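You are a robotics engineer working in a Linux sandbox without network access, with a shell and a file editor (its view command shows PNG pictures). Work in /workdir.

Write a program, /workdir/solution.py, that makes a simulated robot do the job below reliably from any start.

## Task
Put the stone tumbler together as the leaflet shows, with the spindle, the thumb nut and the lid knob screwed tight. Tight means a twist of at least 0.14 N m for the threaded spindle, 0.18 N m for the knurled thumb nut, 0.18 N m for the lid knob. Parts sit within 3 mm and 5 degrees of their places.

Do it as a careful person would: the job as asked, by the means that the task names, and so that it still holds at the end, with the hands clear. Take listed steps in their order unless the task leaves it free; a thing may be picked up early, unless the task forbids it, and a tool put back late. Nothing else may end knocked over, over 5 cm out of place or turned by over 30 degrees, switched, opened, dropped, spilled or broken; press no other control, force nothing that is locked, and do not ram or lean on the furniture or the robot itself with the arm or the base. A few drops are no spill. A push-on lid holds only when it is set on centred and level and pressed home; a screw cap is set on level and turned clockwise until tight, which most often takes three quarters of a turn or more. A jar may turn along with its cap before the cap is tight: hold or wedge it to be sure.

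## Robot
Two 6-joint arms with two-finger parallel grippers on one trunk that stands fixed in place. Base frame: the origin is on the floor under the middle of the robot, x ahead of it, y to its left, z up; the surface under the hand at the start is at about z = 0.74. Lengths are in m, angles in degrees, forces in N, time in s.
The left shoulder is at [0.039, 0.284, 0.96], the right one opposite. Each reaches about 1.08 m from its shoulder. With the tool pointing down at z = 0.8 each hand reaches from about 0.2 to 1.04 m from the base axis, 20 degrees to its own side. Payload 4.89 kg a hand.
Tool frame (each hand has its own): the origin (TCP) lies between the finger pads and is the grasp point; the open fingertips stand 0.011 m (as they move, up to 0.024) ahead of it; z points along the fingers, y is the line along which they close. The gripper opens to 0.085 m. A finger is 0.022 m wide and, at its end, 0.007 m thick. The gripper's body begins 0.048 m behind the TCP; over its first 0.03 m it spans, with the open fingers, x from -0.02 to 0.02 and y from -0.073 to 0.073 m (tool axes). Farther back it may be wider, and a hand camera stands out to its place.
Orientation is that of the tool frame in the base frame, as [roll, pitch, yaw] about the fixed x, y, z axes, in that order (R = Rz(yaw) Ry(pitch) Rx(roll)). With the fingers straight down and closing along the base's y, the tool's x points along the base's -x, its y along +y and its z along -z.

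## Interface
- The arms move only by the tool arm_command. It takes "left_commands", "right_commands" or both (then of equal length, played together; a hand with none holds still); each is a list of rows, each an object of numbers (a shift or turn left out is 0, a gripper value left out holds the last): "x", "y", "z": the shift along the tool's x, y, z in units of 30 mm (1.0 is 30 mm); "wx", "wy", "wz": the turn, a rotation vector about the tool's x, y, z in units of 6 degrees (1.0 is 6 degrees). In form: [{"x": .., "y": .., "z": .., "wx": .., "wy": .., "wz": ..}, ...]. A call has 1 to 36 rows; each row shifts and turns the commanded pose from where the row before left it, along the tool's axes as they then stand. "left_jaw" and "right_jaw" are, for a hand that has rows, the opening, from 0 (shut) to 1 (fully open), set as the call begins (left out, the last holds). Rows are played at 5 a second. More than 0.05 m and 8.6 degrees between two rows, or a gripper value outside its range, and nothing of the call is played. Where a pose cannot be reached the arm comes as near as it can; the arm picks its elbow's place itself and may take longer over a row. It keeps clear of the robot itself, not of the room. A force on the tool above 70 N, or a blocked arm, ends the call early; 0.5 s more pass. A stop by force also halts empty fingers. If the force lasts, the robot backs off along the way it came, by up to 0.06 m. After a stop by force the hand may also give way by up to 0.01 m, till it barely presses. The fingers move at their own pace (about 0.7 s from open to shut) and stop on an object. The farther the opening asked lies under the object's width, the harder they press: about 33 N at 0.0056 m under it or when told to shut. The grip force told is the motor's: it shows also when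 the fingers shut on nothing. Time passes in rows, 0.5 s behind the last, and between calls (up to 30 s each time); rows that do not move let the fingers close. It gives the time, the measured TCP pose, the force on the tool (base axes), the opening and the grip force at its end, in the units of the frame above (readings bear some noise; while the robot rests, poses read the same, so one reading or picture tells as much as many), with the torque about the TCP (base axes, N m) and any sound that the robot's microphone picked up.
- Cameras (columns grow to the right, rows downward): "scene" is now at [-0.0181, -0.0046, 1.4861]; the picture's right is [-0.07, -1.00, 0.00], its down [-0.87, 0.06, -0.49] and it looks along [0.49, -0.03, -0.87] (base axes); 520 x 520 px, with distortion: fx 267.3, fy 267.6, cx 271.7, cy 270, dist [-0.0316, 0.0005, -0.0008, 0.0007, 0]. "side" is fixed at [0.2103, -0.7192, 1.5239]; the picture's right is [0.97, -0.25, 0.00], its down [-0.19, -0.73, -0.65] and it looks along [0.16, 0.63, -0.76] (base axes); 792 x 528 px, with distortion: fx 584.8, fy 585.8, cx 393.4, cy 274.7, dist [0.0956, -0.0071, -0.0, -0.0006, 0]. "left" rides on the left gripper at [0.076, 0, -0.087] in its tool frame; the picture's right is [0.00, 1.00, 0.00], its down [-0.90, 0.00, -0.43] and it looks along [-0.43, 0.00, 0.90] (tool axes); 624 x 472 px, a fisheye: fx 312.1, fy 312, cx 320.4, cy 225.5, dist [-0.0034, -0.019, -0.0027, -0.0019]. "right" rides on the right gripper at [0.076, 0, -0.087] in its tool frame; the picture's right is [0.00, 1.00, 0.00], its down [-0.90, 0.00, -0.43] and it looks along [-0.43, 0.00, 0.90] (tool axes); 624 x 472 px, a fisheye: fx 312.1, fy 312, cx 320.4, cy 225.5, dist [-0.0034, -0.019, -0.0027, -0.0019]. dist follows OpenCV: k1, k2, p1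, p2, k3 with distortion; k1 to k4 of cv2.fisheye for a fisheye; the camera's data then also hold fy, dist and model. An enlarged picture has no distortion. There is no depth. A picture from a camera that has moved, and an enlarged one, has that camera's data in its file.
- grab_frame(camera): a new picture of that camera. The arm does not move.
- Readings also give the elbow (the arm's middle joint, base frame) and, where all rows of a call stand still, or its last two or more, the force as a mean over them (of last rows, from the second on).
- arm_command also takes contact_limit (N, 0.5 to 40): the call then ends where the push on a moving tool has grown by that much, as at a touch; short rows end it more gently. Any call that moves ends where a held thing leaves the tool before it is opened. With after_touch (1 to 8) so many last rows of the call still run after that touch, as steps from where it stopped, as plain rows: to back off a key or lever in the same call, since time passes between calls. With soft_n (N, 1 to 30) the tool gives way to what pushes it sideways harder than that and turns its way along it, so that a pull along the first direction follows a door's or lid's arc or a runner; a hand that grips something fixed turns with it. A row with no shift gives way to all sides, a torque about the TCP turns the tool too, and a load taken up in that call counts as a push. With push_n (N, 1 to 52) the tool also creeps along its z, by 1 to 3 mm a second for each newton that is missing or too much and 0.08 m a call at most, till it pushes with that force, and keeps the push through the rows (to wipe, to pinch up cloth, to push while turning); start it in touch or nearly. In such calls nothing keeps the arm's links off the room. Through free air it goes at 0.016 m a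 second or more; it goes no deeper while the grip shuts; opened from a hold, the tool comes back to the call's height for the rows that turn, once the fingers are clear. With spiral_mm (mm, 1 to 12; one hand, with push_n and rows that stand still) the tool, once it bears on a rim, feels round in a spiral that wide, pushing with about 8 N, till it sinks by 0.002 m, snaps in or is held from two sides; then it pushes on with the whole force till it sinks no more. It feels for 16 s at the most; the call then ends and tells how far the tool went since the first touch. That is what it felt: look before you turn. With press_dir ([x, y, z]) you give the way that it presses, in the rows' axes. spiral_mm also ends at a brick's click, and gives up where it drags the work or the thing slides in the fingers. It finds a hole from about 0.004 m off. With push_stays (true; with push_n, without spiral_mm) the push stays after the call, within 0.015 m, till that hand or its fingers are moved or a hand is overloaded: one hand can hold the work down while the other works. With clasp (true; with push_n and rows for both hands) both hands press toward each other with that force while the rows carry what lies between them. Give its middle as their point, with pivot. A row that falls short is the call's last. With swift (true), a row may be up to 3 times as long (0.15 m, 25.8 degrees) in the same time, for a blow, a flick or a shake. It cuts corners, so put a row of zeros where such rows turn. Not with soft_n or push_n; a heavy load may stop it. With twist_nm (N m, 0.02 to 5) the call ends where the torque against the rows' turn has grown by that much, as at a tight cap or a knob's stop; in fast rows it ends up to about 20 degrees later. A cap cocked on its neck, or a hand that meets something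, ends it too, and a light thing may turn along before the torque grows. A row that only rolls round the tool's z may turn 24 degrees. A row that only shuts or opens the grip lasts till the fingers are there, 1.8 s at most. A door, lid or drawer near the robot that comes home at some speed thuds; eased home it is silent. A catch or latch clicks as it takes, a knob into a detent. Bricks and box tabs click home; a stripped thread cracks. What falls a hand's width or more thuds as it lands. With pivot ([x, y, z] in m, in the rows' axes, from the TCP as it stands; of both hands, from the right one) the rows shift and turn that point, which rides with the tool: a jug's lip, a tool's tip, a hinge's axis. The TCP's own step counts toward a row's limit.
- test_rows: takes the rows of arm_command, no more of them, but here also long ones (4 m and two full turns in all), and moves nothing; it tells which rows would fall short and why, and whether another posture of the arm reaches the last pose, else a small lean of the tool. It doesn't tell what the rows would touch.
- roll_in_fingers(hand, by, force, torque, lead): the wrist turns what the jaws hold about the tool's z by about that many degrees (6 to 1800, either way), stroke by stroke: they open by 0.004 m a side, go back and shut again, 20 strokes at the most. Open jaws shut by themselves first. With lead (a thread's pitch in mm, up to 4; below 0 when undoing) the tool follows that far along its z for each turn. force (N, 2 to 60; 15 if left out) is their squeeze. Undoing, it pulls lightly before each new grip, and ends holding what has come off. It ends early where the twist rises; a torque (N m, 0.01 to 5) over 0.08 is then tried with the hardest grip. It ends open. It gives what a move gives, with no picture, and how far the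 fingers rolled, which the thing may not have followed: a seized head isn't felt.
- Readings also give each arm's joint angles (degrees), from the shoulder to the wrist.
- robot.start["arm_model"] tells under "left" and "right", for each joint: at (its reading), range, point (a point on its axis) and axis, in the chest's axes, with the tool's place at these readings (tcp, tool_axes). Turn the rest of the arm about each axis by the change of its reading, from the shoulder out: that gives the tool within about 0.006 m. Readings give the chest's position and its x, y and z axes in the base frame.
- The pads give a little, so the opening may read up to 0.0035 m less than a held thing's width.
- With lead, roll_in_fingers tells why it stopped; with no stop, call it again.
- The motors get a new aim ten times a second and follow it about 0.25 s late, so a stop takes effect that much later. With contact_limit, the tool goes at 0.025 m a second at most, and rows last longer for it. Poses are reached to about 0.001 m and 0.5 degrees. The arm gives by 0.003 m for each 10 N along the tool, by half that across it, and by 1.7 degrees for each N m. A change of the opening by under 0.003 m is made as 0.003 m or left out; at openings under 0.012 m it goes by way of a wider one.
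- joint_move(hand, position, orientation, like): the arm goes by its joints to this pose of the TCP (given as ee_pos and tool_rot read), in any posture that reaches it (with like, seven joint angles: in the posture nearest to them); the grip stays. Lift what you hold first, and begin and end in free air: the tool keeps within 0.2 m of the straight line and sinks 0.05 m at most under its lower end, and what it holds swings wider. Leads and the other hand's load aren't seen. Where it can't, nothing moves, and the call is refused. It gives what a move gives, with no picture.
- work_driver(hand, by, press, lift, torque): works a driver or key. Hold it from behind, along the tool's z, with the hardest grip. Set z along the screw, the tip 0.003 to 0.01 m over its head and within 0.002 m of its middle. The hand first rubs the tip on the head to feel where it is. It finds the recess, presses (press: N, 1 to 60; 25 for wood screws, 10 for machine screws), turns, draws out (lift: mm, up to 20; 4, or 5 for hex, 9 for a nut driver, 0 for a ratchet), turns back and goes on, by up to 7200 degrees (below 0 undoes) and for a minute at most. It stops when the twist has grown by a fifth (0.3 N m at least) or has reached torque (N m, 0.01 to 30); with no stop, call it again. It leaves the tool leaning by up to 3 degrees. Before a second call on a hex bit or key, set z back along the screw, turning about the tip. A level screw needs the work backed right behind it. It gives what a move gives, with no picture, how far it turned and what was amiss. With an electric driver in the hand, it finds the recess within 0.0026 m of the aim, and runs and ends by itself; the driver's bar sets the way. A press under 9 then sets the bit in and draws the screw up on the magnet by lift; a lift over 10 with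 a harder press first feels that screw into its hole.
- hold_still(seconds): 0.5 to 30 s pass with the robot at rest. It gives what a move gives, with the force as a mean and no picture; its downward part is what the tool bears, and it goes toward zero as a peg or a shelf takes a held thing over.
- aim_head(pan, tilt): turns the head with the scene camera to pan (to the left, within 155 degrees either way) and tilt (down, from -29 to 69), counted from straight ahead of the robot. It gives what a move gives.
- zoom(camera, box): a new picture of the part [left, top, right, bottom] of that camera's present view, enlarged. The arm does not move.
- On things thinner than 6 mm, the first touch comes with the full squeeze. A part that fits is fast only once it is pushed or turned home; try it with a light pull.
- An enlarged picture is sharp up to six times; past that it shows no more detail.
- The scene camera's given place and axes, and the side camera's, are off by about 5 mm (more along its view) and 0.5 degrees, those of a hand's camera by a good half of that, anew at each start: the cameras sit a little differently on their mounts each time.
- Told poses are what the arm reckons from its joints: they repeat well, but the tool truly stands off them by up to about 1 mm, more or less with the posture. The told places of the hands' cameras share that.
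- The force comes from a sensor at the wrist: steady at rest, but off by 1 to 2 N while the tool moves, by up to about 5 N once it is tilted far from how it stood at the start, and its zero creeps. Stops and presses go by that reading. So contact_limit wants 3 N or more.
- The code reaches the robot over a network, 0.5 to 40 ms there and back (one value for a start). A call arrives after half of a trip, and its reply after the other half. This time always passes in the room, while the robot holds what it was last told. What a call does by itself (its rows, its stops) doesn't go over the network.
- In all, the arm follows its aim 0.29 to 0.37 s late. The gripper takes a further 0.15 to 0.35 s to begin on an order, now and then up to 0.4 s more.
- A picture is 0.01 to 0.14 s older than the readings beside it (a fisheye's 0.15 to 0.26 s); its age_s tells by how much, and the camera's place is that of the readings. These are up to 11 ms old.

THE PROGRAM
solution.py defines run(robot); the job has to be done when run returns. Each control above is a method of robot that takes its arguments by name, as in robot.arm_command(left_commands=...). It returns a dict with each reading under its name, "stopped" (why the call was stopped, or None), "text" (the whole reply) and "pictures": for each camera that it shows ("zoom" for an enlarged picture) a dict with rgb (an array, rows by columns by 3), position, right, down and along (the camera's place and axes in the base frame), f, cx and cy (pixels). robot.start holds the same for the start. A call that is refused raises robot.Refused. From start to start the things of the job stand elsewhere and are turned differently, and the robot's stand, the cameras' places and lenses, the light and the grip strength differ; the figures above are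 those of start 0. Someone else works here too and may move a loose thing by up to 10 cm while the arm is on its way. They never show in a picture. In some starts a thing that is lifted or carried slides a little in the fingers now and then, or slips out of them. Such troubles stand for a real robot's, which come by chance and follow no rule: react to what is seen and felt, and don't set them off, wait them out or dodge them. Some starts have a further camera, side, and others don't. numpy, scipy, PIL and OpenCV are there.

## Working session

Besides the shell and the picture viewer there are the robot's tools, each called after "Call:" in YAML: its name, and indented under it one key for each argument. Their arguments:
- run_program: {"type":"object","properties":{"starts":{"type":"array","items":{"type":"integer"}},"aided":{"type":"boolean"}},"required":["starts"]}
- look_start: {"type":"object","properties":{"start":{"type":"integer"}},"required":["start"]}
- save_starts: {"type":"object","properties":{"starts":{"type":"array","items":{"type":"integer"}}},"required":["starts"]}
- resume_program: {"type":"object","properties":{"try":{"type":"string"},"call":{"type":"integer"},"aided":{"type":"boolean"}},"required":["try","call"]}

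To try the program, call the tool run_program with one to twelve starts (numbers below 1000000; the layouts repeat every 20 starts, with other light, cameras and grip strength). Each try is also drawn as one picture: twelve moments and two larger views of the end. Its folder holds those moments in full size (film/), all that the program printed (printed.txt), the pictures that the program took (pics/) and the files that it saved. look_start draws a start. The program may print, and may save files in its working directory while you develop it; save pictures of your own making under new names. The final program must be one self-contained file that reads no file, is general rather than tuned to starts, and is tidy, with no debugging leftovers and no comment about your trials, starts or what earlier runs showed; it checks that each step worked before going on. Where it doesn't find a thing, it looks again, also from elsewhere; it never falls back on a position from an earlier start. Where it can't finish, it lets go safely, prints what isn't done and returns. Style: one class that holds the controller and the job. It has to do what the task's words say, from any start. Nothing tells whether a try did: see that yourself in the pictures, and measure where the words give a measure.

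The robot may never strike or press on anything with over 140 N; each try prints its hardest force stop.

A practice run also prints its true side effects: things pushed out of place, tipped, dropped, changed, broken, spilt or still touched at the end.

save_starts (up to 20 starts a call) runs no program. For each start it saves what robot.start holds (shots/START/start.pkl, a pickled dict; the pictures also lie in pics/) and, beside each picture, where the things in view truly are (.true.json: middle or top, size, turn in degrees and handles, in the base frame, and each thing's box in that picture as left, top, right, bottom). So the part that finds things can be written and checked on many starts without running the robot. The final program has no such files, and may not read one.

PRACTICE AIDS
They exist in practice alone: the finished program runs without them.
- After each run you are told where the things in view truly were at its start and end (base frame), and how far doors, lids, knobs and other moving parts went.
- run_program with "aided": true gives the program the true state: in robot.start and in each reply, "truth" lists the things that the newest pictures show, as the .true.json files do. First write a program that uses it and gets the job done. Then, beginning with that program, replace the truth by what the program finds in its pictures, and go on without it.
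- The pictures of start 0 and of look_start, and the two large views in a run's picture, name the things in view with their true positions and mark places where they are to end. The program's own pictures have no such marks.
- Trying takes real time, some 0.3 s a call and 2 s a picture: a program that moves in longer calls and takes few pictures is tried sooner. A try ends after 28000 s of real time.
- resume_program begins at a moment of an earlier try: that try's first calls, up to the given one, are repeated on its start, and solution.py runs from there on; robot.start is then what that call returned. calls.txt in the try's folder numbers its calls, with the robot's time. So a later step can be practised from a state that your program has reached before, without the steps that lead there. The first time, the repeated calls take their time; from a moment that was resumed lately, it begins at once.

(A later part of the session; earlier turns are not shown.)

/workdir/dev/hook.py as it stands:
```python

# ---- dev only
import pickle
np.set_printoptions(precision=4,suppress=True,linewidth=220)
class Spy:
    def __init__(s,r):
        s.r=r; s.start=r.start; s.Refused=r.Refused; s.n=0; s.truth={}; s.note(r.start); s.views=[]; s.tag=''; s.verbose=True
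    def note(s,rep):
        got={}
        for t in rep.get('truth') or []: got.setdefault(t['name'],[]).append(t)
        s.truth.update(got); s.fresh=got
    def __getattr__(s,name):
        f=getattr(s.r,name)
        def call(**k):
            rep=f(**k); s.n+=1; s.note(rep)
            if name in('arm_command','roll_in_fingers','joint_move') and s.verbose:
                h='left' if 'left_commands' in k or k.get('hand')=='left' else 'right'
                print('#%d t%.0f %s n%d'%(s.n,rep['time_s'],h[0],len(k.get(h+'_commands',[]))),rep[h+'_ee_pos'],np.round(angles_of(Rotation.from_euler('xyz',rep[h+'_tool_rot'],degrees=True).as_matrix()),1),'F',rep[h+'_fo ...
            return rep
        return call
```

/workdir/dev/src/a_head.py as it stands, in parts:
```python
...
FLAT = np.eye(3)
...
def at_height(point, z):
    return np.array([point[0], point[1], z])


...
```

Call:
run_program:
  starts: [1,6]
  aided: true

```text
start 1: the program ran to its end; ended at 123 s after 105 calls; force stops 0; side effects: none; picture: runs/015_start1/film.png
truly, at the start (base frame, m): tumbler base middle [0.402, 0.019, 0.775], turned -92.0 degrees; coil spring middle [0.288, 0.087, 0.749], turned -1.0 degrees; coil spring middle [0.318, 0.158, 0.765], turned -55.0 degrees; coil spring middle [0.318, 0.279, 0.765], turned 87.0 degrees; coil spring middle [0.347, 0.224, 0.765], turned 16.0 degrees; tumbler deck middle [0.493, 0.232, 0.771], turned -86.0 degrees; tumbler bowl middle [0.358, -0.176, 0.783], turned 88.0 degrees; thick washer middle [0.318, -0.296, 0.753], turned 88.0 degrees; tumbler lid middle [0.508, -0.261, 0.757], turned 88.0 degrees; threaded spindle middle [0.388, 0.253, 0.758], turned 167.0 degrees; knurled thumb nut middle [0.257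, -0.354, 0.746], turned 97.0 degrees; lid knob middle [0.509, -0.131, 0.759], turned -163.0 degrees; tumbler leaflet middle [0.719, 0.059, 0.873], turned -89.0 degrees; deck board middle [0.424, 0.248, 0.746], turned -86.0 degrees; bowl board middle [0.433, -0.218, 0.746], turned -92.0 degrees
truly, at the end (base frame, m): tumbler base middle [0.402, 0.019, 0.775], turned -92.0 degrees; coil spring middle [0.288, 0.087, 0.749], turned -1.0 degrees; coil spring middle [0.318, 0.158, 0.765], turned -55.0 degrees; coil spring middle [0.318, 0.279, 0.765], turned 87.0 degrees; coil spring middle [0.347, 0.224, 0.765], turned 16.0 degrees; tumbler deck middle [0.493, 0.232, 0.771], turned -86.0 degrees; tumbler bowl middle [0.358, -0.176, 0.783], turned 88.0 degrees; thick washer middle [0.318, -0.296, 0.753], turned 88.0 degrees; tumbler lid middle [0.508, -0.261, 0.757], turned 88.0 degrees; threaded spindle middle [0.388, 0.253, 0.758], turned 167.0 degrees; knurled thumb nut middle [0.257, -0.354, 0.746], turned 97.0 degrees; lid knob middle [0.509, -0.131, 0.759], turned -163.0 degrees; bowl board middle [0.433, -0.218, 0.746], turned -92.0 degrees; deck board middle [0.424, 0.248, 0.746], turned -86.0 degrees
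 0.0] Mz -0.01 w 0.0853   
#53 t59 l n9 [0.554, 0.2313, 0.931] [ 0.1 -0.1 -0. ] F [0.1, 0.2, 1.0] Mz 0.0 w 0.0853   
#56 t61 l n5 [0.4933, 0.2323, 0.9006] [ 0.2 -0.1 -0. ] F [0.3, -0.3, 1.1] Mz 0.01 w 0.0853   
#58 t62 l n3 [0.4933, 0.2322, 0.9006] [-0.3 -0.1  0. ] F [0.4, -0.2, 1.4] Mz 0.01 w 0.0853   
#59 t65 l n11 [0.4031, 0.2676, 1.1096] [-0.3 -0.1  0. ] F [-0.2, 0.3, 0.4] Mz -0.01 w 0.0853   
#60 t67 l n7 [0.4796, 0.3688, 1.1007] [ 0.1  0.4 -0.1] F [0.0, -0.6, 1.1] Mz 0.01 w 0.0853   
#61 t71 r n16 [0.4529, 0.019, 0.9792] [0.  0.1 0. ] F [-0.2, -0.8, 0.0] Mz 0.02 w 0.0853   
#63 t76 r n21 [0.4024, -0.0007, 0.88] [-90.   -0.1   0.1] F [-0.1, 0.1, 0.1] Mz 0.0 w 0.0853   
#65 t84 r n36 [0.4018, 0.0387, 0.8791] [89.5 -0.  -0.1] F [-0.5, -0.8, 0.0] Mz 0.03 w 0.0853   
#66 t86 r n3 [0.4019, 0.0386, 0.8791] [90.   0.  -0.1] F [-0.1, -0.6, -0.2] Mz 0.03 w 0.0853   
#68 t90 r n21 [0.4016, 0.0191, 0.9495] [ 0.1 -0.1 -0.1] F [-0.2, 0.5, -0.6] Mz -0.01 w 0.0853   
#70 t93 r n10 [0.4185, -0.1758, 0.943] [ 0.1 -0.1 -0.1] F [-0.1, 0.5, 0.0] Mz -0.01 w 0.0853   
#73 t95 r n5 [0.3579, -0.1757, 0.9132] [ 0.1 -0.1 -0.2] F [0.5, 0.1, 0.0] Mz 0.01 w 0.0853   
#75 t96 r n3 [0.3577, -0.1759, 0.8999] [ 0.1 -0.   0.3] F [0.2, 0.2, 0.3] Mz 0.02 w 0.0853   
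#77 t98 r n7 [0.3788, -0.2963, 0.8732] [-0.4 -0.1  0. ] F [0.2, 0.4, -0.4] Mz 0.02 w 0.0853   
#80 t100 r n5 [0.3175, -0.2963, 0.8383] [ 0.1 -0.1 -0. ] F [0.5, 0.4, -0.3] Mz 0.01 w 0.0853   
#82 t102 r n5 [0.3176, -0.2962, 0.8993] [ 0.1 -0.1  0.1] F [0.4, 0.2, -0.9] Mz -0.02 w 0.0853   
#84 t104 r n5 [0.3182, -0.3537, 0.8658] [ 0.1 -0.1 -0. ] F [-0.2, 0.4, 0.2] Mz 0.01 w 0.0853   
#88 t105 r n5 [0.2714, -0.3532, 0.8298] [0.1 0.2 9.9] F [0.0, -0.5, -0.1] Mz 0.03 w 0.0853   
#90 t107 r n5 [0.2714, -0.3541, 0.8993] [0.1 0.2 9.9] F [-0.3, -0.6, -0.9] Mz -0.04 w 0.0853   
#92 t111 r n14 [0.5696, -0.2614, 0.9168] [0.1 0.1 0.3] F [-0.4, -0.1, -0.3] Mz 0.02 w 0.0853   
#95 t112 r n5 [0.5082, -0.2614, 0.8873] [-0.4 -0.  -0.2] F [0.1, 0.1, -0.1] Mz 0.0 w 0.0853   
#97 t114 r n3 [0.5082, -0.2606, 0.8995] [ 0.1  0.  -0.2] F [-0.2, 0.2, -0.5] Mz 0.01 w 0.0853   
#99 t116 r n8 [0.5697, -0.1312, 0.8788] [ 0.1  0.  -0.2] F [-0.5, -0.8, -0.2] Mz 0.0 w 0.0853   
#102 t118 r n5 [0.5093, -0.1316, 0.8445] [0.1 0.1 0.3] F [0.1, 0.0, -0.2] Mz 0.01 w 0.0853   
#104 t120 r n5 [0.5092, -0.1307, 0.9] [0.1 0.1 0.4] F [-0.5, -0.2, -0.7] Mz -0.02 w 0.0853   
#105 t123 r n12 [0.412, -0.2374, 1.11] [ 0.1  0.  -0.1] F [-0.3, 0.2, -0.3] Mz -0.01 w 0.0853

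start 6: the program ran to its end; ended at 123 s after 104 calls; force stops 0; side effects: none; picture: runs/015_start6/film.png
truly, at the start (base frame, m): tumbler base middle [0.492, 0.02, 0.775], turned -95.0 degrees; coil spring middle [0.433, 0.367, 0.756], turned 157.0 degrees; coil spring middle [0.257, 0.185, 0.756], turned 130.0 degrees; coil spring middle [0.391, 0.23, 0.765], turned -91.0 degrees; coil spring middle [0.317, 0.305, 0.765], turned -43.0 degrees; tumbler deck middle [0.493, 0.22, 0.771], turned -90.0 degrees; tumbler bowl middle [0.334, -0.18, 0.783], turned 92.0 degrees; thick washer middle [0.301, -0.289, 0.753], turned 71.0 degrees; tumbler lid middle [0.488, -0.256, 0.757], turned 92.0 degrees; threaded spindle middle [0.375, 0.301, 0.758], turned 75.0 degrees; knurled thumb nut middle [0.437, -0.127, 0.755], turned -50.0 degrees; lid knob middle [0.487, -0.13, 0.759], turned 2.0 degrees; tumbler leaflet middle [0.709, 0.023, 0.873], turned -94.0 degrees; bowl board middle [0.411, -0.218, 0.746], turned -88.0 degrees; deck board middle [0.425, 0.24, 0.746], turned -90.0 degrees
truly, at the end (base frame, m): tumbler base middle [0.492, 0.02, 0.775], turned -95.0 degrees; coil spring middle [0.433, 0.367, 0.756], turned 157.0 degrees; coil spring middle [0.257, 0.185, 0.756], turned 130.0 degrees; coil spring middle [0.391, 0.23, 0.765], turned -91.0 degrees; coil spring middle [0.317, 0.305, 0.765], turned -43.0 degrees; tumbler deck middle [0.493, 0.22, 0.771], turned -90.0 degrees; tumbler bowl middle [0.334, -0.18, 0.783], turned 92.0 degrees; thick washer middle [0.301, -0.289, 0.753], turned 71.0 degrees; tumbler lid middle [0.488, -0.256, 0.757], turned 92.0 degrees; threaded spindle middle [0.375, 0.301, 0.758], turned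 75.0 degrees; knurled thumb nut middle [0.437, -0.127, 0.755], turned -50.0 degrees; lid knob middle [0.487, -0.13, 0.759], turned 2.0 degrees; bowl board middle [0.411, -0.218, 0.746], turned -88.0 degrees; deck board middle [0.425, 0.24, 0.746], turned -90.0 degrees
1.1, -0.2] Mz 0.0 w 0.0853   
#53 t62 l n10 [0.5541, 0.2197, 0.9308] [-0.  0. -0.] F [-0.5, 0.1, -0.3] Mz -0.01 w 0.0853   
#56 t63 l n5 [0.4933, 0.2197, 0.901] [-0.  0. -0.] F [0.1, 0.1, -0.2] Mz -0.02 w 0.0853   
#58 t64 l n3 [0.4933, 0.2198, 0.9] [-0.  0. -0.] F [-0.5, -0.1, -0.3] Mz -0.01 w 0.0853   
#59 t67 l n11 [0.4051, 0.2604, 1.1099] [-0.  0. -0.] F [-0.5, -0.7, -0.4] Mz 0.0 w 0.0853   
#60 t69 l n7 [0.4803, 0.3703, 1.1] [-0.  0. -0.] F [-0.4, -0.8, -0.3] Mz -0.01 w 0.0853   
#61 t73 r n17 [0.5417, 0.0201, 0.9792] [-0.  -0.1  0. ] F [0.1, 0.4, 0.4] Mz 0.01 w 0.0853   
#63 t78 r n21 [0.4911, 0.0001, 0.8797] [-90.1   0.    0.2] F [-0.3, -0.9, 0.5] Mz 0.01 w 0.0853   
#65 t86 r n36 [0.4915, 0.0402, 0.8795] [89.6  0.   0.1] F [-1.1, -0.2, 0.3] Mz 0.02 w 0.0853   
#66 t87 r n3 [0.4915, 0.04, 0.8797] [90.1 -0.   0.1] F [-0.4, -0.3, 0.4] Mz 0.02 w 0.0853   
#68 t92 r n21 [0.4916, 0.0206, 0.9499] [-0.1  0.   0.1] F [0.4, -0.2, -0.1] Mz -0.01 w 0.0853   
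#70 t95 r n11 [0.3959, -0.1807, 0.9432] [-0.1  0.   0.1] F [-0.3, 0.0, -0.4] Mz 0.04 w 0.0853   
#73 t96 r n5 [0.3343, -0.1805, 0.9135] [-0.1  0.   0.1] F [0.5, -0.8, -0.5] Mz 0.0 w 0.0853   
#75 t98 r n3 [0.3345, -0.1804, 0.9005] [-0.1  0.   0.1] F [0.1, 0.0, 0.1] Mz 0.0 w 0.0853   
#77 t100 r n7 [0.362, -0.2888, 0.8734] [ 0.4  0.  -0.2] F [0.0, -0.6, -0.7] Mz 0.0 w 0.0853   
#80 t101 r n5 [0.3013, -0.2886, 0.8378] [-0.1 -0.  -0.2] F [0.1, -0.6, -0.6] Mz 0.01 w 0.0853   
#82 t103 r n5 [0.3011, -0.2899, 0.9] [-0.1  0.   0.1] F [-0.7, -0.1, 0.6] Mz 0.0 w 0.0853   
#84 t106 r n12 [0.4979, -0.1263, 0.8748] [-0.1  0.   0.1] F [-0.4, 0.3, -0.5] Mz 0.01 w 0.0853   
#87 t108 r n5 [0.4369, -0.1265, 0.8397] [-0.1  0.   0.1] F [-0.1, -0.6, 0.3] Mz 0.0 w 0.0853   
#89 t109 r n5 [0.437, -0.1268, 0.8995] [-0.1  0.   0.1] F [0.9, -0.1, 0.2] Mz 0.01 w 0.0853   
#91 t112 r n9 [0.5494, -0.2552, 0.9175] [-0.1  0.   0.1] F [0.6, -0.7, -0.2] Mz 0.01 w 0.0853   
#94 t113 r n5 [0.4885, -0.2563, 0.8869] [ 0.4 -0.   0.1] F [1.2, 0.0, -0.6] Mz 0.0 w 0.0853   
#96 t114 r n3 [0.4874, -0.2561, 0.9] [-0.1 -0.1 -0.3] F [-0.3, -0.4, 0.1] Mz 0.03 w 0.0853   
#98 t117 r n8 [0.5477, -0.1301, 0.8786] [-0.1 -0.   0. ] F [-0.8, -0.1, 0.3] Mz 0.03 w 0.0853   
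#101 t118 r n5 [0.4871, -0.1298, 0.8438] [-0.1 -0.  -0.1] F [0.0, -0.9, 0.0] Mz 0.02 w 0.0853   
#103 t120 r n5 [0.4872, -0.13, 0.8997] [-0.1 -0.  -0.1] F [-0.1, 0.0, 0.3] Mz 0.0 w 0.0853   
#104 t123 r n12 [0.3915, -0.2382, 1.1105] [ 0.4 -0.1  0.1] F [0.5, -0.2, 0.0] Mz 0.01 w 0.0853
```

```bash
cd /workdir; ls runs/015_start1; cat > dev/ds.py <<'E'
import pickle,cv2,numpy as np,glob,sys
from types import SimpleNamespace as Record
np.set_printoptions(precision=4,suppress=True,linewidth=220)
def load(f):
    d=pickle.load(open(f,'rb')); out=[]
    for e in d['log']:
        v=Record(camera=e['cam'],rgb=cv2.imdecode(e['png'],1).astype(np.float32),**{k:x for k,x in e.items() if k!='png'})
        v.place,v.axes=v.told; out.append(v)
    return out,d
def mont(ims,out,cols,size=None,labels=None):
    res=[]
    for i,im in enumerate(ims):
        im=np.clip(np.nan_to_num(im),0,255).astype(np.uint8)
        if im.ndim==2: im=np.dstack([im]*3)
        if size: im=cv2.resize(im,(size,int(size*im.shape[0]/im.shape[1])),interpolation=cv2.INTER_AREA if size<im.shape[1] else cv2.INTER_CUBIC)
        im=np.ascontiguousarray(im[:,:,::-1])
        if labels: cv2.putText(im,str(labels[i]),(3,13),0,0.42,(0,255,255),1)
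        res.append(im)
    H=max(i.shape[0] for i in res);W=max(i.shape[1] for i in res)
    res=[cv2.copyMakeBorder(i,0,H-i.shape[0],0,W-i.shape[1],0) for i in res]
    while len(res)%cols: res.append(res[0]*0)
    cv2.imwrite(out,np.vstack([np.hstack(res[i:i+cols]) for i in range(0,len(res),cols)]))
E
python3 - <<'E'
import sys; sys.path.insert(0,'dev')
from ds import *
V,d=load('runs/015_start6/data.pkl')
mont([v.rgb for v in V],'my/m1.png',7,230,[v.tag+' %d'%v.matrix[0,0] for v in V]); print(len(V))
E
```

```text
calls.txt
data.pkl
film
film.png
pics
printed.txt
solution.py
33
```

View /workdir/my/m1.png

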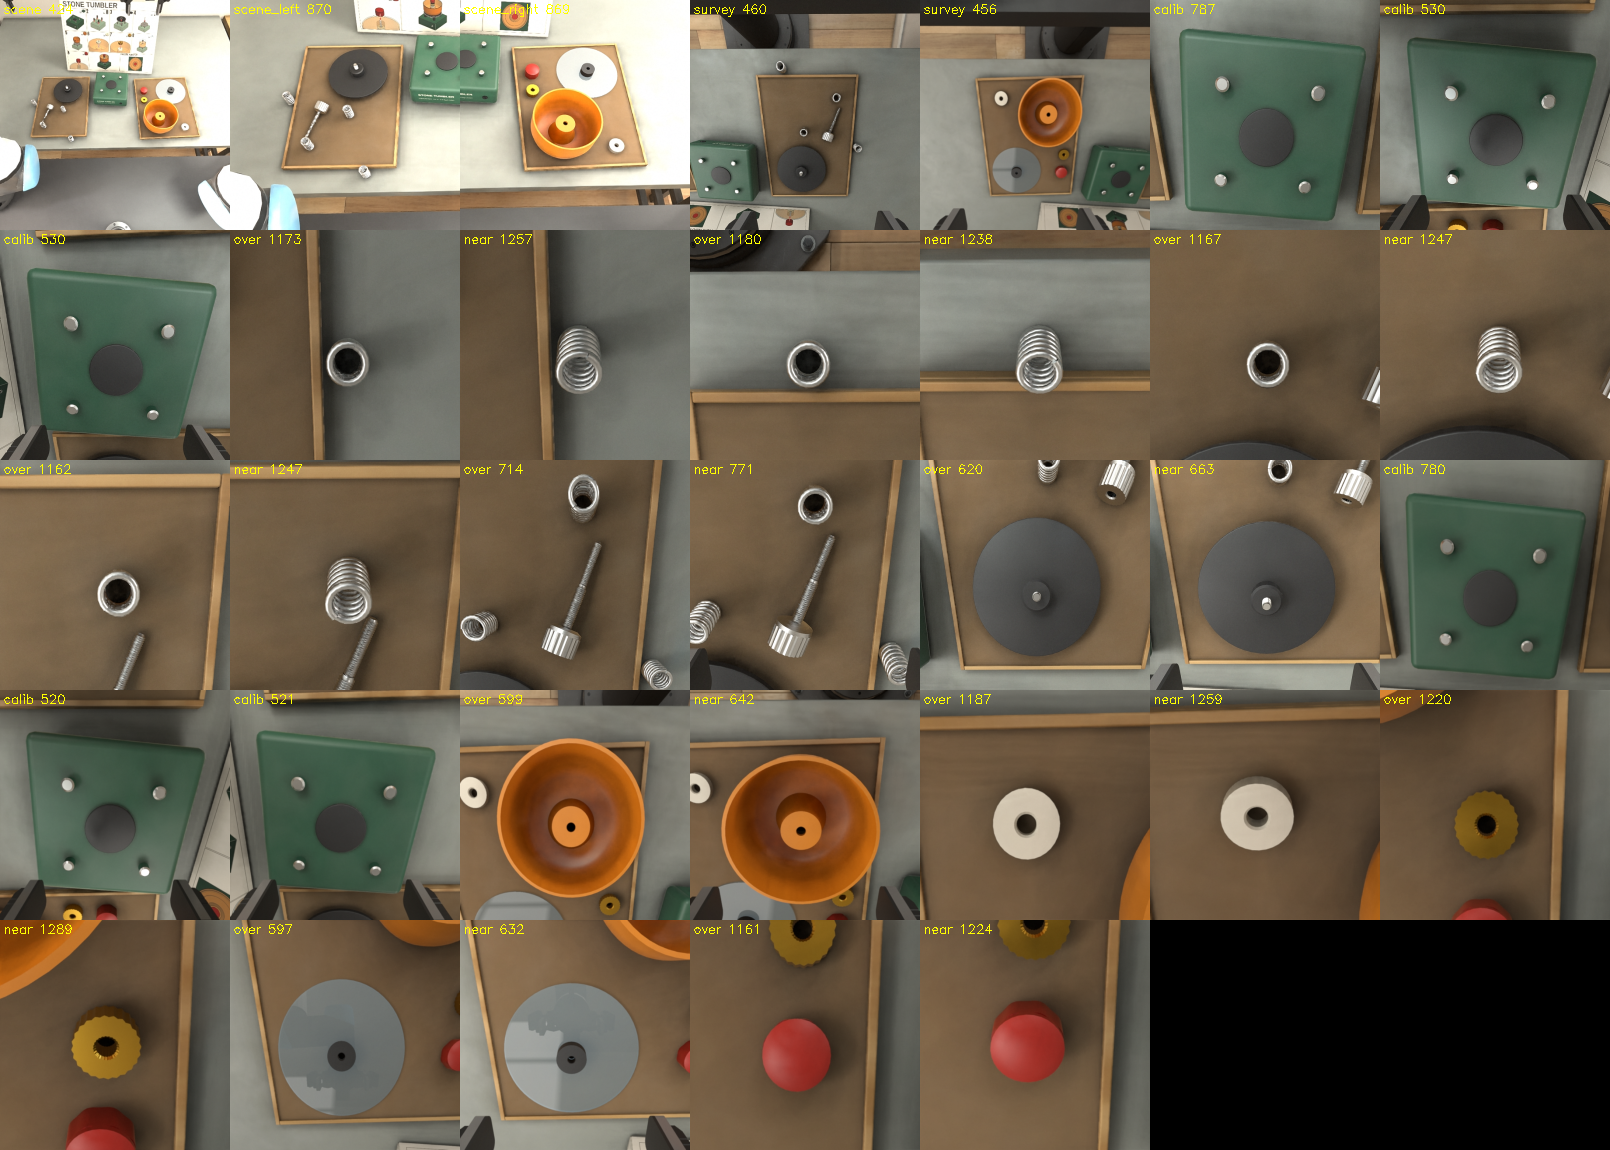

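```bash
cd /workdir; python3 - <<'E'
import sys; sys.path.insert(0,'dev')
from ds import *
ims=[];L=[]
for n in range(20):
    for h in('left','right'):
        ims.append(cv2.imread(f'shots/{n}/pics/000_{h}.png')[:300,130:510,::-1]); L.append(f'{n}{h[0]}')
mont(ims,'my/m1.png',8,190,L)
E
sed -i "s/s.verbose=True/s.verbose=True; s.f=open('log.txt','w')/; s/print('#%d t/s.say('#%d t/" dev/hook.py
python3 - <<'E'
s=open('/workdir/dev/hook.py').read()
s=s.replace("    def note(s,rep):","    def say(s,*a): print(*a,file=s.f,flush=True)\n    def note(s,rep):")
open('/workdir/dev/hook.py','w').write(s)
E
cat dev/src/a_head.py dev/src/b_motion.py dev/hook.py dev/c1.py > solution.py
```

```text
(no output)
```

View /workdir/my/m1.png

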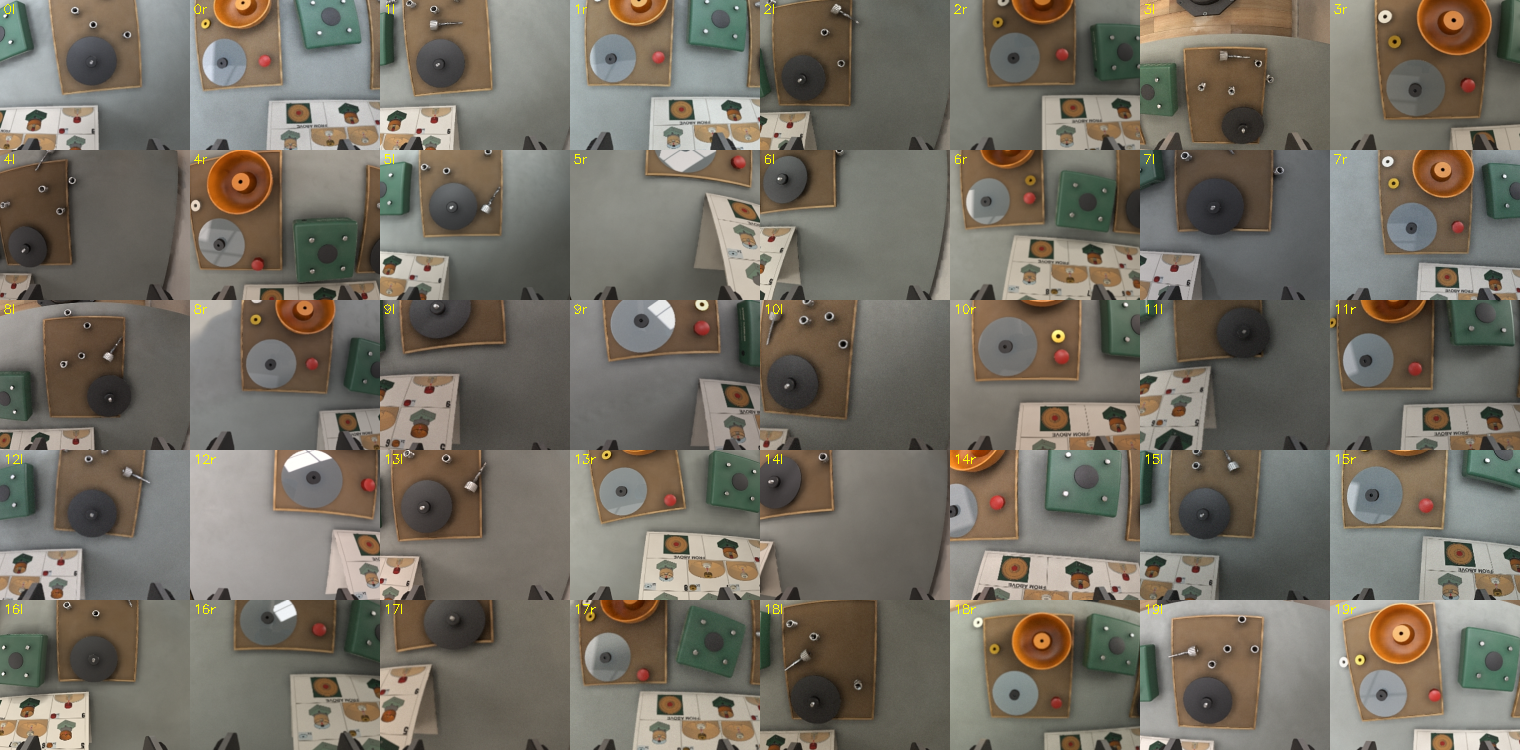

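Call:
run_program:
  starts: [0,2,4,5,7,11,12,14]
  aided: true

```text
start 0: the program ran to its end; ended at 124 s after 105 calls; force stops 0; side effects: none; picture: runs/016_start0/film.png
truly, at the start (base frame, m): tumbler base middle [0.392, -0.04, 0.775], turned -79.0 degrees; coil spring middle [0.418, 0.295, 0.765], turned -31.0 degrees; coil spring middle [0.288, 0.137, 0.765], turned 10.0 degrees; coil spring middle [0.355, 0.167, 0.765], turned 19.0 degrees; coil spring middle [0.395, 0.211, 0.765], turned 131.0 degrees; tumbler deck middle [0.49, 0.207, 0.771], turned -84.0 degrees; tumbler bowl middle [0.354, -0.249, 0.783], turned 92.0 degrees; thick washer middle [0.258, -0.408, 0.744], turned -31.0 degrees; tumbler lid middle [0.509, -0.323, 0.757], turned 92.0 degrees; threaded spindle middle [0.278, 0.223, 0.758], turned -141.0 degrees; knurled thumb nut middle [0.387, -0.37, 0.755], turned 92.0 degrees; lid knob middle [0.51, -0.202, 0.759], turned 70.0 degrees; deck board middle [0.42, 0.219, 0.746], turned -84.0 degrees; tumbler leaflet middle [0.722, 0.017, 0.873], turned -89.0 degrees; bowl board middle [0.431, -0.286, 0.746], turned -88.0 degrees
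truly, at the end (base frame, m): tumbler base middle [0.392, -0.04, 0.775], turned -79.0 degrees; coil spring middle [0.418, 0.295, 0.765], turned -31.0 degrees; coil spring middle [0.288, 0.137, 0.765], turned 10.0 degrees; coil spring middle [0.355, 0.167, 0.765], turned 19.0 degrees; coil spring middle [0.395, 0.211, 0.765], turned 131.0 degrees; tumbler deck middle [0.49, 0.207, 0.771], turned -84.0 degrees; tumbler bowl middle [0.354, -0.249, 0.783], turned 92.0 degrees; thick washer middle [0.258, -0.408, 0.744], turned -31.0 degrees; tumbler lid middle [0.509, -0.323, 0.757], turned 92.0 degrees; threaded spindle middle [0.278, 0.223, 0.758], turned -141.0 degrees; knurled thumb nut middle [0.387, -0.37, 0.755], turned 92.0 degrees; lid knob middle [0.51, -0.202, 0.759], turned 70.0 degrees; bowl board middle [0.431, -0.286, 0.746], turned -88.0 degrees; deck board middle [0.42, 0.219, 0.746], turned -84.0 degrees

start 2: the program ran to its end; ended at 124 s after 104 calls; force stops 0; side effects: none; picture: runs/016_start2/film.png
truly, at the start (base frame, m): tumbler base middle [0.53, -0.039, 0.775], turned 8.0 degrees; coil spring middle [0.513, 0.275, 0.765], turned -18.0 degrees; coil spring middle [0.309, 0.069, 0.756], turned 162.0 degrees; coil spring middle [0.296, 0.173, 0.749], turned 102.0 degrees; coil spring middle [0.431, 0.234, 0.765], turned -9.0 degrees; tumbler deck middle [0.552, 0.163, 0.771], turned -91.0 degrees; tumbler bowl middle [0.407, -0.247, 0.783], turned 91.0 degrees; thick washer middle [0.396, -0.351, 0.753], turned -5.0 degrees; tumbler lid middle [0.56, -0.325, 0.757], turned 91.0 degrees; threaded spindle middle [0.385, 0.288, 0.758], turned 56.0 degrees; knurled thumb nut middle [0.459, -0.365, 0.755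], turned 163.0 degrees; lid knob middle [0.552, -0.198, 0.759], turned -30.0 degrees; bowl board middle [0.483, -0.286, 0.746], turned -89.0 degrees; tumbler leaflet middle [0.763, -0.038, 0.873], turned -89.0 degrees; deck board middle [0.485, 0.184, 0.746], turned -91.0 degrees
truly, at the end (base frame, m): tumbler base middle [0.53, -0.039, 0.775], turned 8.0 degrees; coil spring middle [0.513, 0.275, 0.765], turned -18.0 degrees; coil spring middle [0.309, 0.069, 0.756], turned 162.0 degrees; coil spring middle [0.296, 0.173, 0.749], turned 102.0 degrees; coil spring middle [0.431, 0.234, 0.765], turned -9.0 degrees; tumbler deck middle [0.552, 0.163, 0.771], turned -91.0 degrees; tumbler bowl middle [0.407, -0.247, 0.783], turned 91.0 degrees; thick washer middle [0.396, -0.351, 0.753], turned -5.0 degrees; tumbler lid middle [0.56, -0.325, 0.757], turned 91.0 degrees; threaded spindle middle [0.385, 0.288, 0.758], turned 56.0 degrees; knurled thumb nut middle [0.459, -0.365, 0.755], turned 163.0 degrees; lid knob middle [0.552, -0.198, 0.759], turned -30.0 degrees; bowl board middle [0.483, -0.286, 0.746], turned -89.0 degrees; deck board middle [0.485, 0.184, 0.746], turned -91.0 degrees

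start 4: the program ran to its end; ended at 128 s after 104 calls; force stops 0; side effects: none; picture: runs/016_start4/film.png
truly, at the start (base frame, m): tumbler base middle [0.612, 0.011, 0.775], turned -85.0 degrees; coil spring middle [0.524, 0.335, 0.765], turned 170.0 degrees; coil spring middle [0.489, 0.165, 0.765], turned 21.0 degrees; coil spring middle [0.445, 0.368, 0.756], turned -132.0 degrees; coil spring middle [0.461, 0.29, 0.765], turned -95.0 degrees; tumbler deck middle [0.628, 0.219, 0.771], turned -93.0 degrees; tumbler bowl middle [0.449, -0.18, 0.783], turned 90.0 degrees; thick washer middle [0.49, -0.319, 0.753], turned 89.0 degrees; tumbler lid middle [0.601, -0.26, 0.757], turned 90.0 degrees; threaded spindle middle [0.371, 0.288, 0.754], turned -130.0 degrees; knurled thumb nut middle [0.409, -0.364, 0.746], turned 2.0 degrees; lid knob middle [0.658, -0.159, 0.759], turned 6.0 degrees; bowl board middle [0.525, -0.22, 0.746], turned -90.0 degrees; tumbler leaflet middle [0.826, 0.003, 0.873], turned -89.0 degrees; deck board middle [0.536, 0.238, 0.746], turned -90.0 degrees
truly, at the end (base frame, m): tumbler base middle [0.612, 0.011, 0.775], turned -85.0 degrees; coil spring middle [0.524, 0.335, 0.765], turned 170.0 degrees; coil spring middle [0.489, 0.165, 0.765], turned 21.0 degrees; coil spring middle [0.445, 0.368, 0.756], turned -132.0 degrees; coil spring middle [0.461, 0.29, 0.765], turned -95.0 degrees; tumbler deck middle [0.628, 0.219, 0.771], turned -93.0 degrees; tumbler bowl middle [0.45, -0.231, 0.783], turned 90.0 degrees; thick washer middle [0.49, -0.319, 0.753], turned 89.0 degrees; tumbler lid middle [0.601, -0.26, 0.757], turned 90.0 degrees; threaded spindle middle [0.371, 0.288, 0.754],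 turned -130.0 degrees; knurled thumb nut middle [0.409, -0.364, 0.746], turned 2.0 degrees; lid knob middle [0.658, -0.159, 0.759], turned 6.0 degrees; bowl board middle [0.525, -0.22, 0.746], turned -90.0 degrees; deck board middle [0.536, 0.238, 0.746], turned -90.0 degrees

start 5: the program ran to its end; ended at 122 s after 104 calls; force stops 0; side effects: none; picture: runs/016_start5/film.png
truly, at the start (base frame, m): tumbler base middle [0.42, -0.082, 0.775], turned 84.0 degrees; coil spring middle [0.341, 0.21, 0.765], turned -135.0 degrees; coil spring middle [0.393, 0.105, 0.765], turned 164.0 degrees; coil spring middle [0.258, 0.087, 0.756], turned -143.0 degrees; coil spring middle [0.376, 0.046, 0.765], turned 58.0 degrees; tumbler deck middle [0.491, 0.117, 0.771], turned -89.0 degrees; tumbler bowl middle [0.347, -0.281, 0.783], turned 88.0 degrees; thick washer middle [0.317, -0.425, 0.753], turned 31.0 degrees; tumbler lid middle [0.495, -0.368, 0.757], turned 88.0 degrees; threaded spindle middle [0.471, 0.222, 0.758], turned 85.0 degrees; knurled thumb nut middle [0.369, -0.405, 0.755], turned 88.0 degrees; lid knob middle [0.524, -0.247, 0.759], turned 88.0 degrees; tumbler leaflet middle [0.722, -0.121, 0.873], turned -95.0 degrees; deck board middle [0.423, 0.137, 0.746], turned -89.0 degrees; bowl board middle [0.421, -0.325, 0.746], turned -92.0 degrees
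truly, at the end (base frame, m): tumbler base middle [0.42, -0.082, 0.775], turned 84.0 degrees; coil spring middle [0.341, 0.21, 0.765], turned -135.0 degrees; coil spring middle [0.393, 0.105, 0.765], turned 164.0 degrees; coil spring middle [0.258, 0.087, 0.756], turned -143.0 degrees; coil spring middle [0.376, 0.046, 0.765], turned 58.0 degrees; tumbler deck middle [0.491, 0.117, 0.771], turned -89.0 degrees; tumbler bowl middle [0.347, -0.281, 0.783], turned 88.0 degrees; thick washer middle [0.317, -0.425, 0.753], turned 31.0 degrees; tumbler lid middle [0.495, -0.368, 0.757], turned 88.0 degrees; threaded spindle middle [0.471, 0.222, 0.758], turned 85.0 degrees; knurled thumb nut middle [0.369, -0.405, 0.755], turned 88.0 degrees; lid knob middle [0.524, -0.247, 0.759], turned 88.0 degrees; bowl board middle [0.421, -0.325, 0.746], turned -92.0 degrees; deck board middle [0.423, 0.137, 0.746], turned -89.0 degrees

start 7: the program ran to its end; ended at 119 s after 104 calls; force stops 0; side effects: none; picture: runs/016_start7/film.png
truly, at the start (base frame, m): tumbler base middle [0.434, -0.085, 0.775], turned 99.0 degrees; coil spring middle [0.387, 0.237, 0.765], turned -55.0 degrees; coil spring middle [0.482, 0.266, 0.756], turned 113.0 degrees; coil spring middle [0.447, 0.06, 0.765], turned -67.0 degrees; coil spring middle [0.344, 0.081, 0.765], turned 108.0 degrees; tumbler deck middle [0.571, 0.122, 0.771], turned -7.0 degrees; tumbler bowl middle [0.404, -0.281, 0.783], turned 91.0 degrees; thick washer middle [0.37, -0.419, 0.753], turned 91.0 degrees; tumbler lid middle [0.557, -0.359, 0.757], turned 91.0 degrees; threaded spindle middle [0.413, 0.142, 0.758], turned 94.0 degrees; knurled thumb nut middle [0.433, -0.403,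 0.755], turned 91.0 degrees; lid knob middle [0.552, -0.234, 0.759], turned 10.0 degrees; deck board middle [0.475, 0.14, 0.746], turned -90.0 degrees; bowl board middle [0.48, -0.32, 0.746], turned -89.0 degrees; tumbler leaflet middle [0.775, -0.138, 0.873], turned -94.0 degrees
truly, at the end (base frame, m): tumbler base middle [0.434, -0.085, 0.775], turned 99.0 degrees; coil spring middle [0.387, 0.237, 0.765], turned -55.0 degrees; coil spring middle [0.482, 0.266, 0.756], turned 113.0 degrees; coil spring middle [0.447, 0.06, 0.765], turned -67.0 degrees; coil spring middle [0.344, 0.081, 0.765], turned 108.0 degrees; tumbler deck middle [0.571, 0.122, 0.771], turned -7.0 degrees; tumbler bowl middle [0.404, -0.281, 0.783], turned 91.0 degrees; thick washer middle [0.37, -0.419, 0.753], turned 91.0 degrees; tumbler lid middle [0.557, -0.359, 0.757], turned 91.0 degrees; threaded spindle middle [0.413, 0.142, 0.758], turned 94.0 degrees; knurled thumb nut middle [0.433, -0.403, 0.755], turned 91.0 degrees; lid knob middle [0.552, -0.234, 0.759], turned 10.0 degrees; bowl board middle [0.48, -0.32, 0.746], turned -89.0 degrees; deck board middle [0.475, 0.14, 0.746], turned -90.0 degrees

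start 11: the program ran to its end; ended at 118 s after 104 calls; force stops 0; side effects: none; picture: runs/016_start11/film.png
truly, at the start (base frame, m): tumbler base middle [0.385, -0.038, 0.775], turned 6.0 degrees; coil spring middle [0.404, 0.207, 0.765], turned 29.0 degrees; coil spring middle [0.351, 0.223, 0.765], turned -164.0 degrees; coil spring middle [0.26, 0.232, 0.756], turned 35.0 degrees; coil spring middle [0.394, 0.125, 0.765], turned 45.0 degrees; tumbler deck middle [0.521, 0.284, 0.771], turned 95.0 degrees; tumbler bowl middle [0.348, -0.229, 0.783], turned 90.0 degrees; thick washer middle [0.308, -0.339, 0.753], turned -143.0 degrees; tumbler lid middle [0.499, -0.31, 0.757], turned 90.0 degrees; threaded spindle middle [0.333, 0.15, 0.758], turned -61.0 degrees; knurled thumb nut middle [0.381, -0.411, 0.746], turned 46.0 degrees; lid knob middle [0.524, -0.188, 0.759], turned 90.0 degrees; tumbler leaflet middle [0.713, -0.008, 0.873], turned -88.0 degrees; bowl board middle [0.423, -0.27, 0.746], turned -90.0 degrees; deck board middle [0.434, 0.215, 0.746], turned -88.0 degrees
truly, at the end (base frame, m): tumbler base middle [0.385, -0.038, 0.775], turned 6.0 degrees; coil spring middle [0.404, 0.207, 0.765], turned 29.0 degrees; coil spring middle [0.351, 0.223, 0.765], turned -164.0 degrees; coil spring middle [0.26, 0.232, 0.756], turned 35.0 degrees; coil spring middle [0.394, 0.125, 0.765], turned 45.0 degrees; tumbler deck middle [0.521, 0.284, 0.771], turned 95.0 degrees; tumbler bowl middle [0.348, -0.229, 0.783], turned 90.0 degrees; thick washer middle [0.308, -0.339, 0.753], turned -143.0 degrees; tumbler lid middle [0.499, -0.31, 0.757], turned 90.0 degrees; threaded spindle middle [0.333, 0.15, 0.758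], turned -61.0 degrees; knurled thumb nut middle [0.381, -0.411, 0.746], turned 46.0 degrees; lid knob middle [0.524, -0.188, 0.759], turned 90.0 degrees; bowl board middle [0.423, -0.27, 0.746], turned -90.0 degrees; deck board middle [0.434, 0.215, 0.746], turned -88.0 degrees

start 12: the program ran to its end; ended at 121 s after 104 calls; force stops 0; side effects: none; picture: runs/016_start12/film.png
truly, at the start (base frame, m): tumbler base middle [0.48, -0.096, 0.775], turned -90.0 degrees; coil spring middle [0.337, 0.117, 0.765], turned -75.0 degrees; coil spring middle [0.383, 0.175, 0.765], turned -82.0 degrees; coil spring middle [0.373, 0.075, 0.765], turned -88.0 degrees; coil spring middle [0.412, 0.135, 0.765], turned 54.0 degrees; tumbler deck middle [0.56, 0.142, 0.771], turned -100.0 degrees; tumbler bowl middle [0.403, -0.278, 0.783], turned 88.0 degrees; thick washer middle [0.34, -0.386, 0.753], turned 173.0 degrees; tumbler lid middle [0.552, -0.363, 0.757], turned 88.0 degrees; threaded spindle middle [0.453, 0.262, 0.758], turned 71.0 degrees; knurled thumb nut middle [0.445, -0.39, 0.755], turned -85.0 degrees; lid knob middle [0.552, -0.229, 0.759], turned -176.0 degrees; bowl board middle [0.477, -0.321, 0.746], turned -92.0 degrees; deck board middle [0.462, 0.163, 0.746], turned -96.0 degrees; tumbler leaflet middle [0.765, -0.097, 0.873], turned -89.0 degrees
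truly, at the end (base frame, m): tumbler base middle [0.48, -0.096, 0.775], turned -90.0 degrees; coil spring middle [0.337, 0.117, 0.765], turned -75.0 degrees; coil spring middle [0.383, 0.175, 0.765], turned -82.0 degrees; coil spring middle [0.373, 0.075, 0.765], turned -88.0 degrees; coil spring middle [0.412, 0.135, 0.765], turned 54.0 degrees; tumbler deck middle [0.56, 0.142, 0.771], turned -100.0 degrees; tumbler bowl middle [0.403, -0.278, 0.783], turned 88.0 degrees; thick washer middle [0.34, -0.386, 0.753], turned 173.0 degrees; tumbler lid middle [0.552, -0.363, 0.757], turned 88.0 degrees; threaded spindle middle [0.453, 0.262, 0.758], turned 71.0 degrees; knurled thumb nut middle [0.445, -0.39, 0.755], turned -85.0 degrees; lid knob middle [0.552, -0.229, 0.759], turned -176.0 degrees; bowl board middle [0.477, -0.321, 0.746], turned -92.0 degrees; deck board middle [0.462, 0.163, 0.746], turned -96.0 degrees

start 14: the program ran to its end; ended at 121 s after 105 calls; force stops 0; side effects: none; picture: runs/016_start14/film.png
truly, at the start (base frame, m): tumbler base middle [0.443, 0.073, 0.775], turned -93.0 degrees; coil spring middle [0.4, 0.384, 0.765], turned 34.0 degrees; coil spring middle [0.234, 0.297, 0.749], turned -87.0 degrees; coil spring middle [0.379, 0.332, 0.765], turned -34.0 degrees; coil spring middle [0.452, 0.414, 0.765], turned -130.0 degrees; tumbler deck middle [0.493, 0.295, 0.771], turned -88.0 degrees; tumbler bowl middle [0.352, -0.147, 0.783], turned 89.0 degrees; thick washer middle [0.296, -0.25, 0.753], turned 123.0 degrees; tumbler lid middle [0.502, -0.231, 0.757], turned 89.0 degrees; threaded spindle middle [0.391, 0.443, 0.754], turned 134.0 degrees; knurled thumb nut middle [0.377, -0.27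, 0.755], turned 89.0 degrees; lid knob middle [0.495, -0.108, 0.759], turned 59.0 degrees; tumbler leaflet middle [0.726, 0.045, 0.873], turned -95.0 degrees; bowl board middle [0.427, -0.189, 0.746], turned -91.0 degrees; deck board middle [0.424, 0.313, 0.746], turned -88.0 degrees
truly, at the end (base frame, m): tumbler base middle [0.443, 0.073, 0.775], turned -93.0 degrees; coil spring middle [0.4, 0.384, 0.765], turned 34.0 degrees; coil spring middle [0.234, 0.297, 0.749], turned -87.0 degrees; coil spring middle [0.379, 0.332, 0.765], turned -34.0 degrees; coil spring middle [0.452, 0.414, 0.765], turned -130.0 degrees; tumbler deck middle [0.493, 0.295, 0.771], turned -88.0 degrees; tumbler bowl middle [0.352, -0.147, 0.783], turned 89.0 degrees; thick washer middle [0.296, -0.25, 0.753], turned 123.0 degrees; tumbler lid middle [0.502, -0.231, 0.757], turned 89.0 degrees; threaded spindle middle [0.391, 0.443, 0.754], turned 134.0 degrees; knurled thumb nut middle [0.377, -0.27, 0.755], turned 89.0 degrees; lid knob middle [0.495, -0.108, 0.759], turned 59.0 degrees; bowl board middle [0.427, -0.189, 0.746], turned -91.0 degrees; deck board middle [0.424, 0.313, 0.746], turned -88.0 degrees
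```

```bash
cd /workdir; cat > dev/p1.py <<'E'
import sys; sys.path.insert(0,'dev')
from ds import *
exec(open('dev/src/a_head.py').read())
FILES=sorted(glob.glob('runs/01[56]_start*/data.pkl'),key=lambda f:int(f.split('start')[1].split('/')[0]))
def flatten(view,centre,half,cell,axes=FLAT,log=False):
    n=int(round(half/cell)); corner=centre-(axes[:,0]+axes[:,1])*n*cell
    H=view.matrix@view.axes.T@np.column_stack([axes[:,0]*cell,axes[:,1]*cell,corner-view.place])
    return cv2.warpPerspective(view.rgb,H,(2*n+1,2*n+1),flags=cv2.WARP_INVERSE_MAP|cv2.INTER_LINEAR)
E
python3 - <<'E'
exec(open('dev/p1.py').read())
ims=[];L=[]
for f in FILES:
    V,d=load(f)
    for v in V:
        if v.tag=='survey':
            c=np.array(d['T']['deck board' if v.cam=='left' else 'bowl board'][0]['centre'])
            im=flatten(v,at_height(c,0.76),0.26,0.001)
            ims.append(im.transpose(1,0,2)[::-1,::-1]); L.append(f.split('_')[1][5:-9]+v.cam[0])
mont(ims,'my/m1.png',5,330,L)
E
```

```text
(no output)
```

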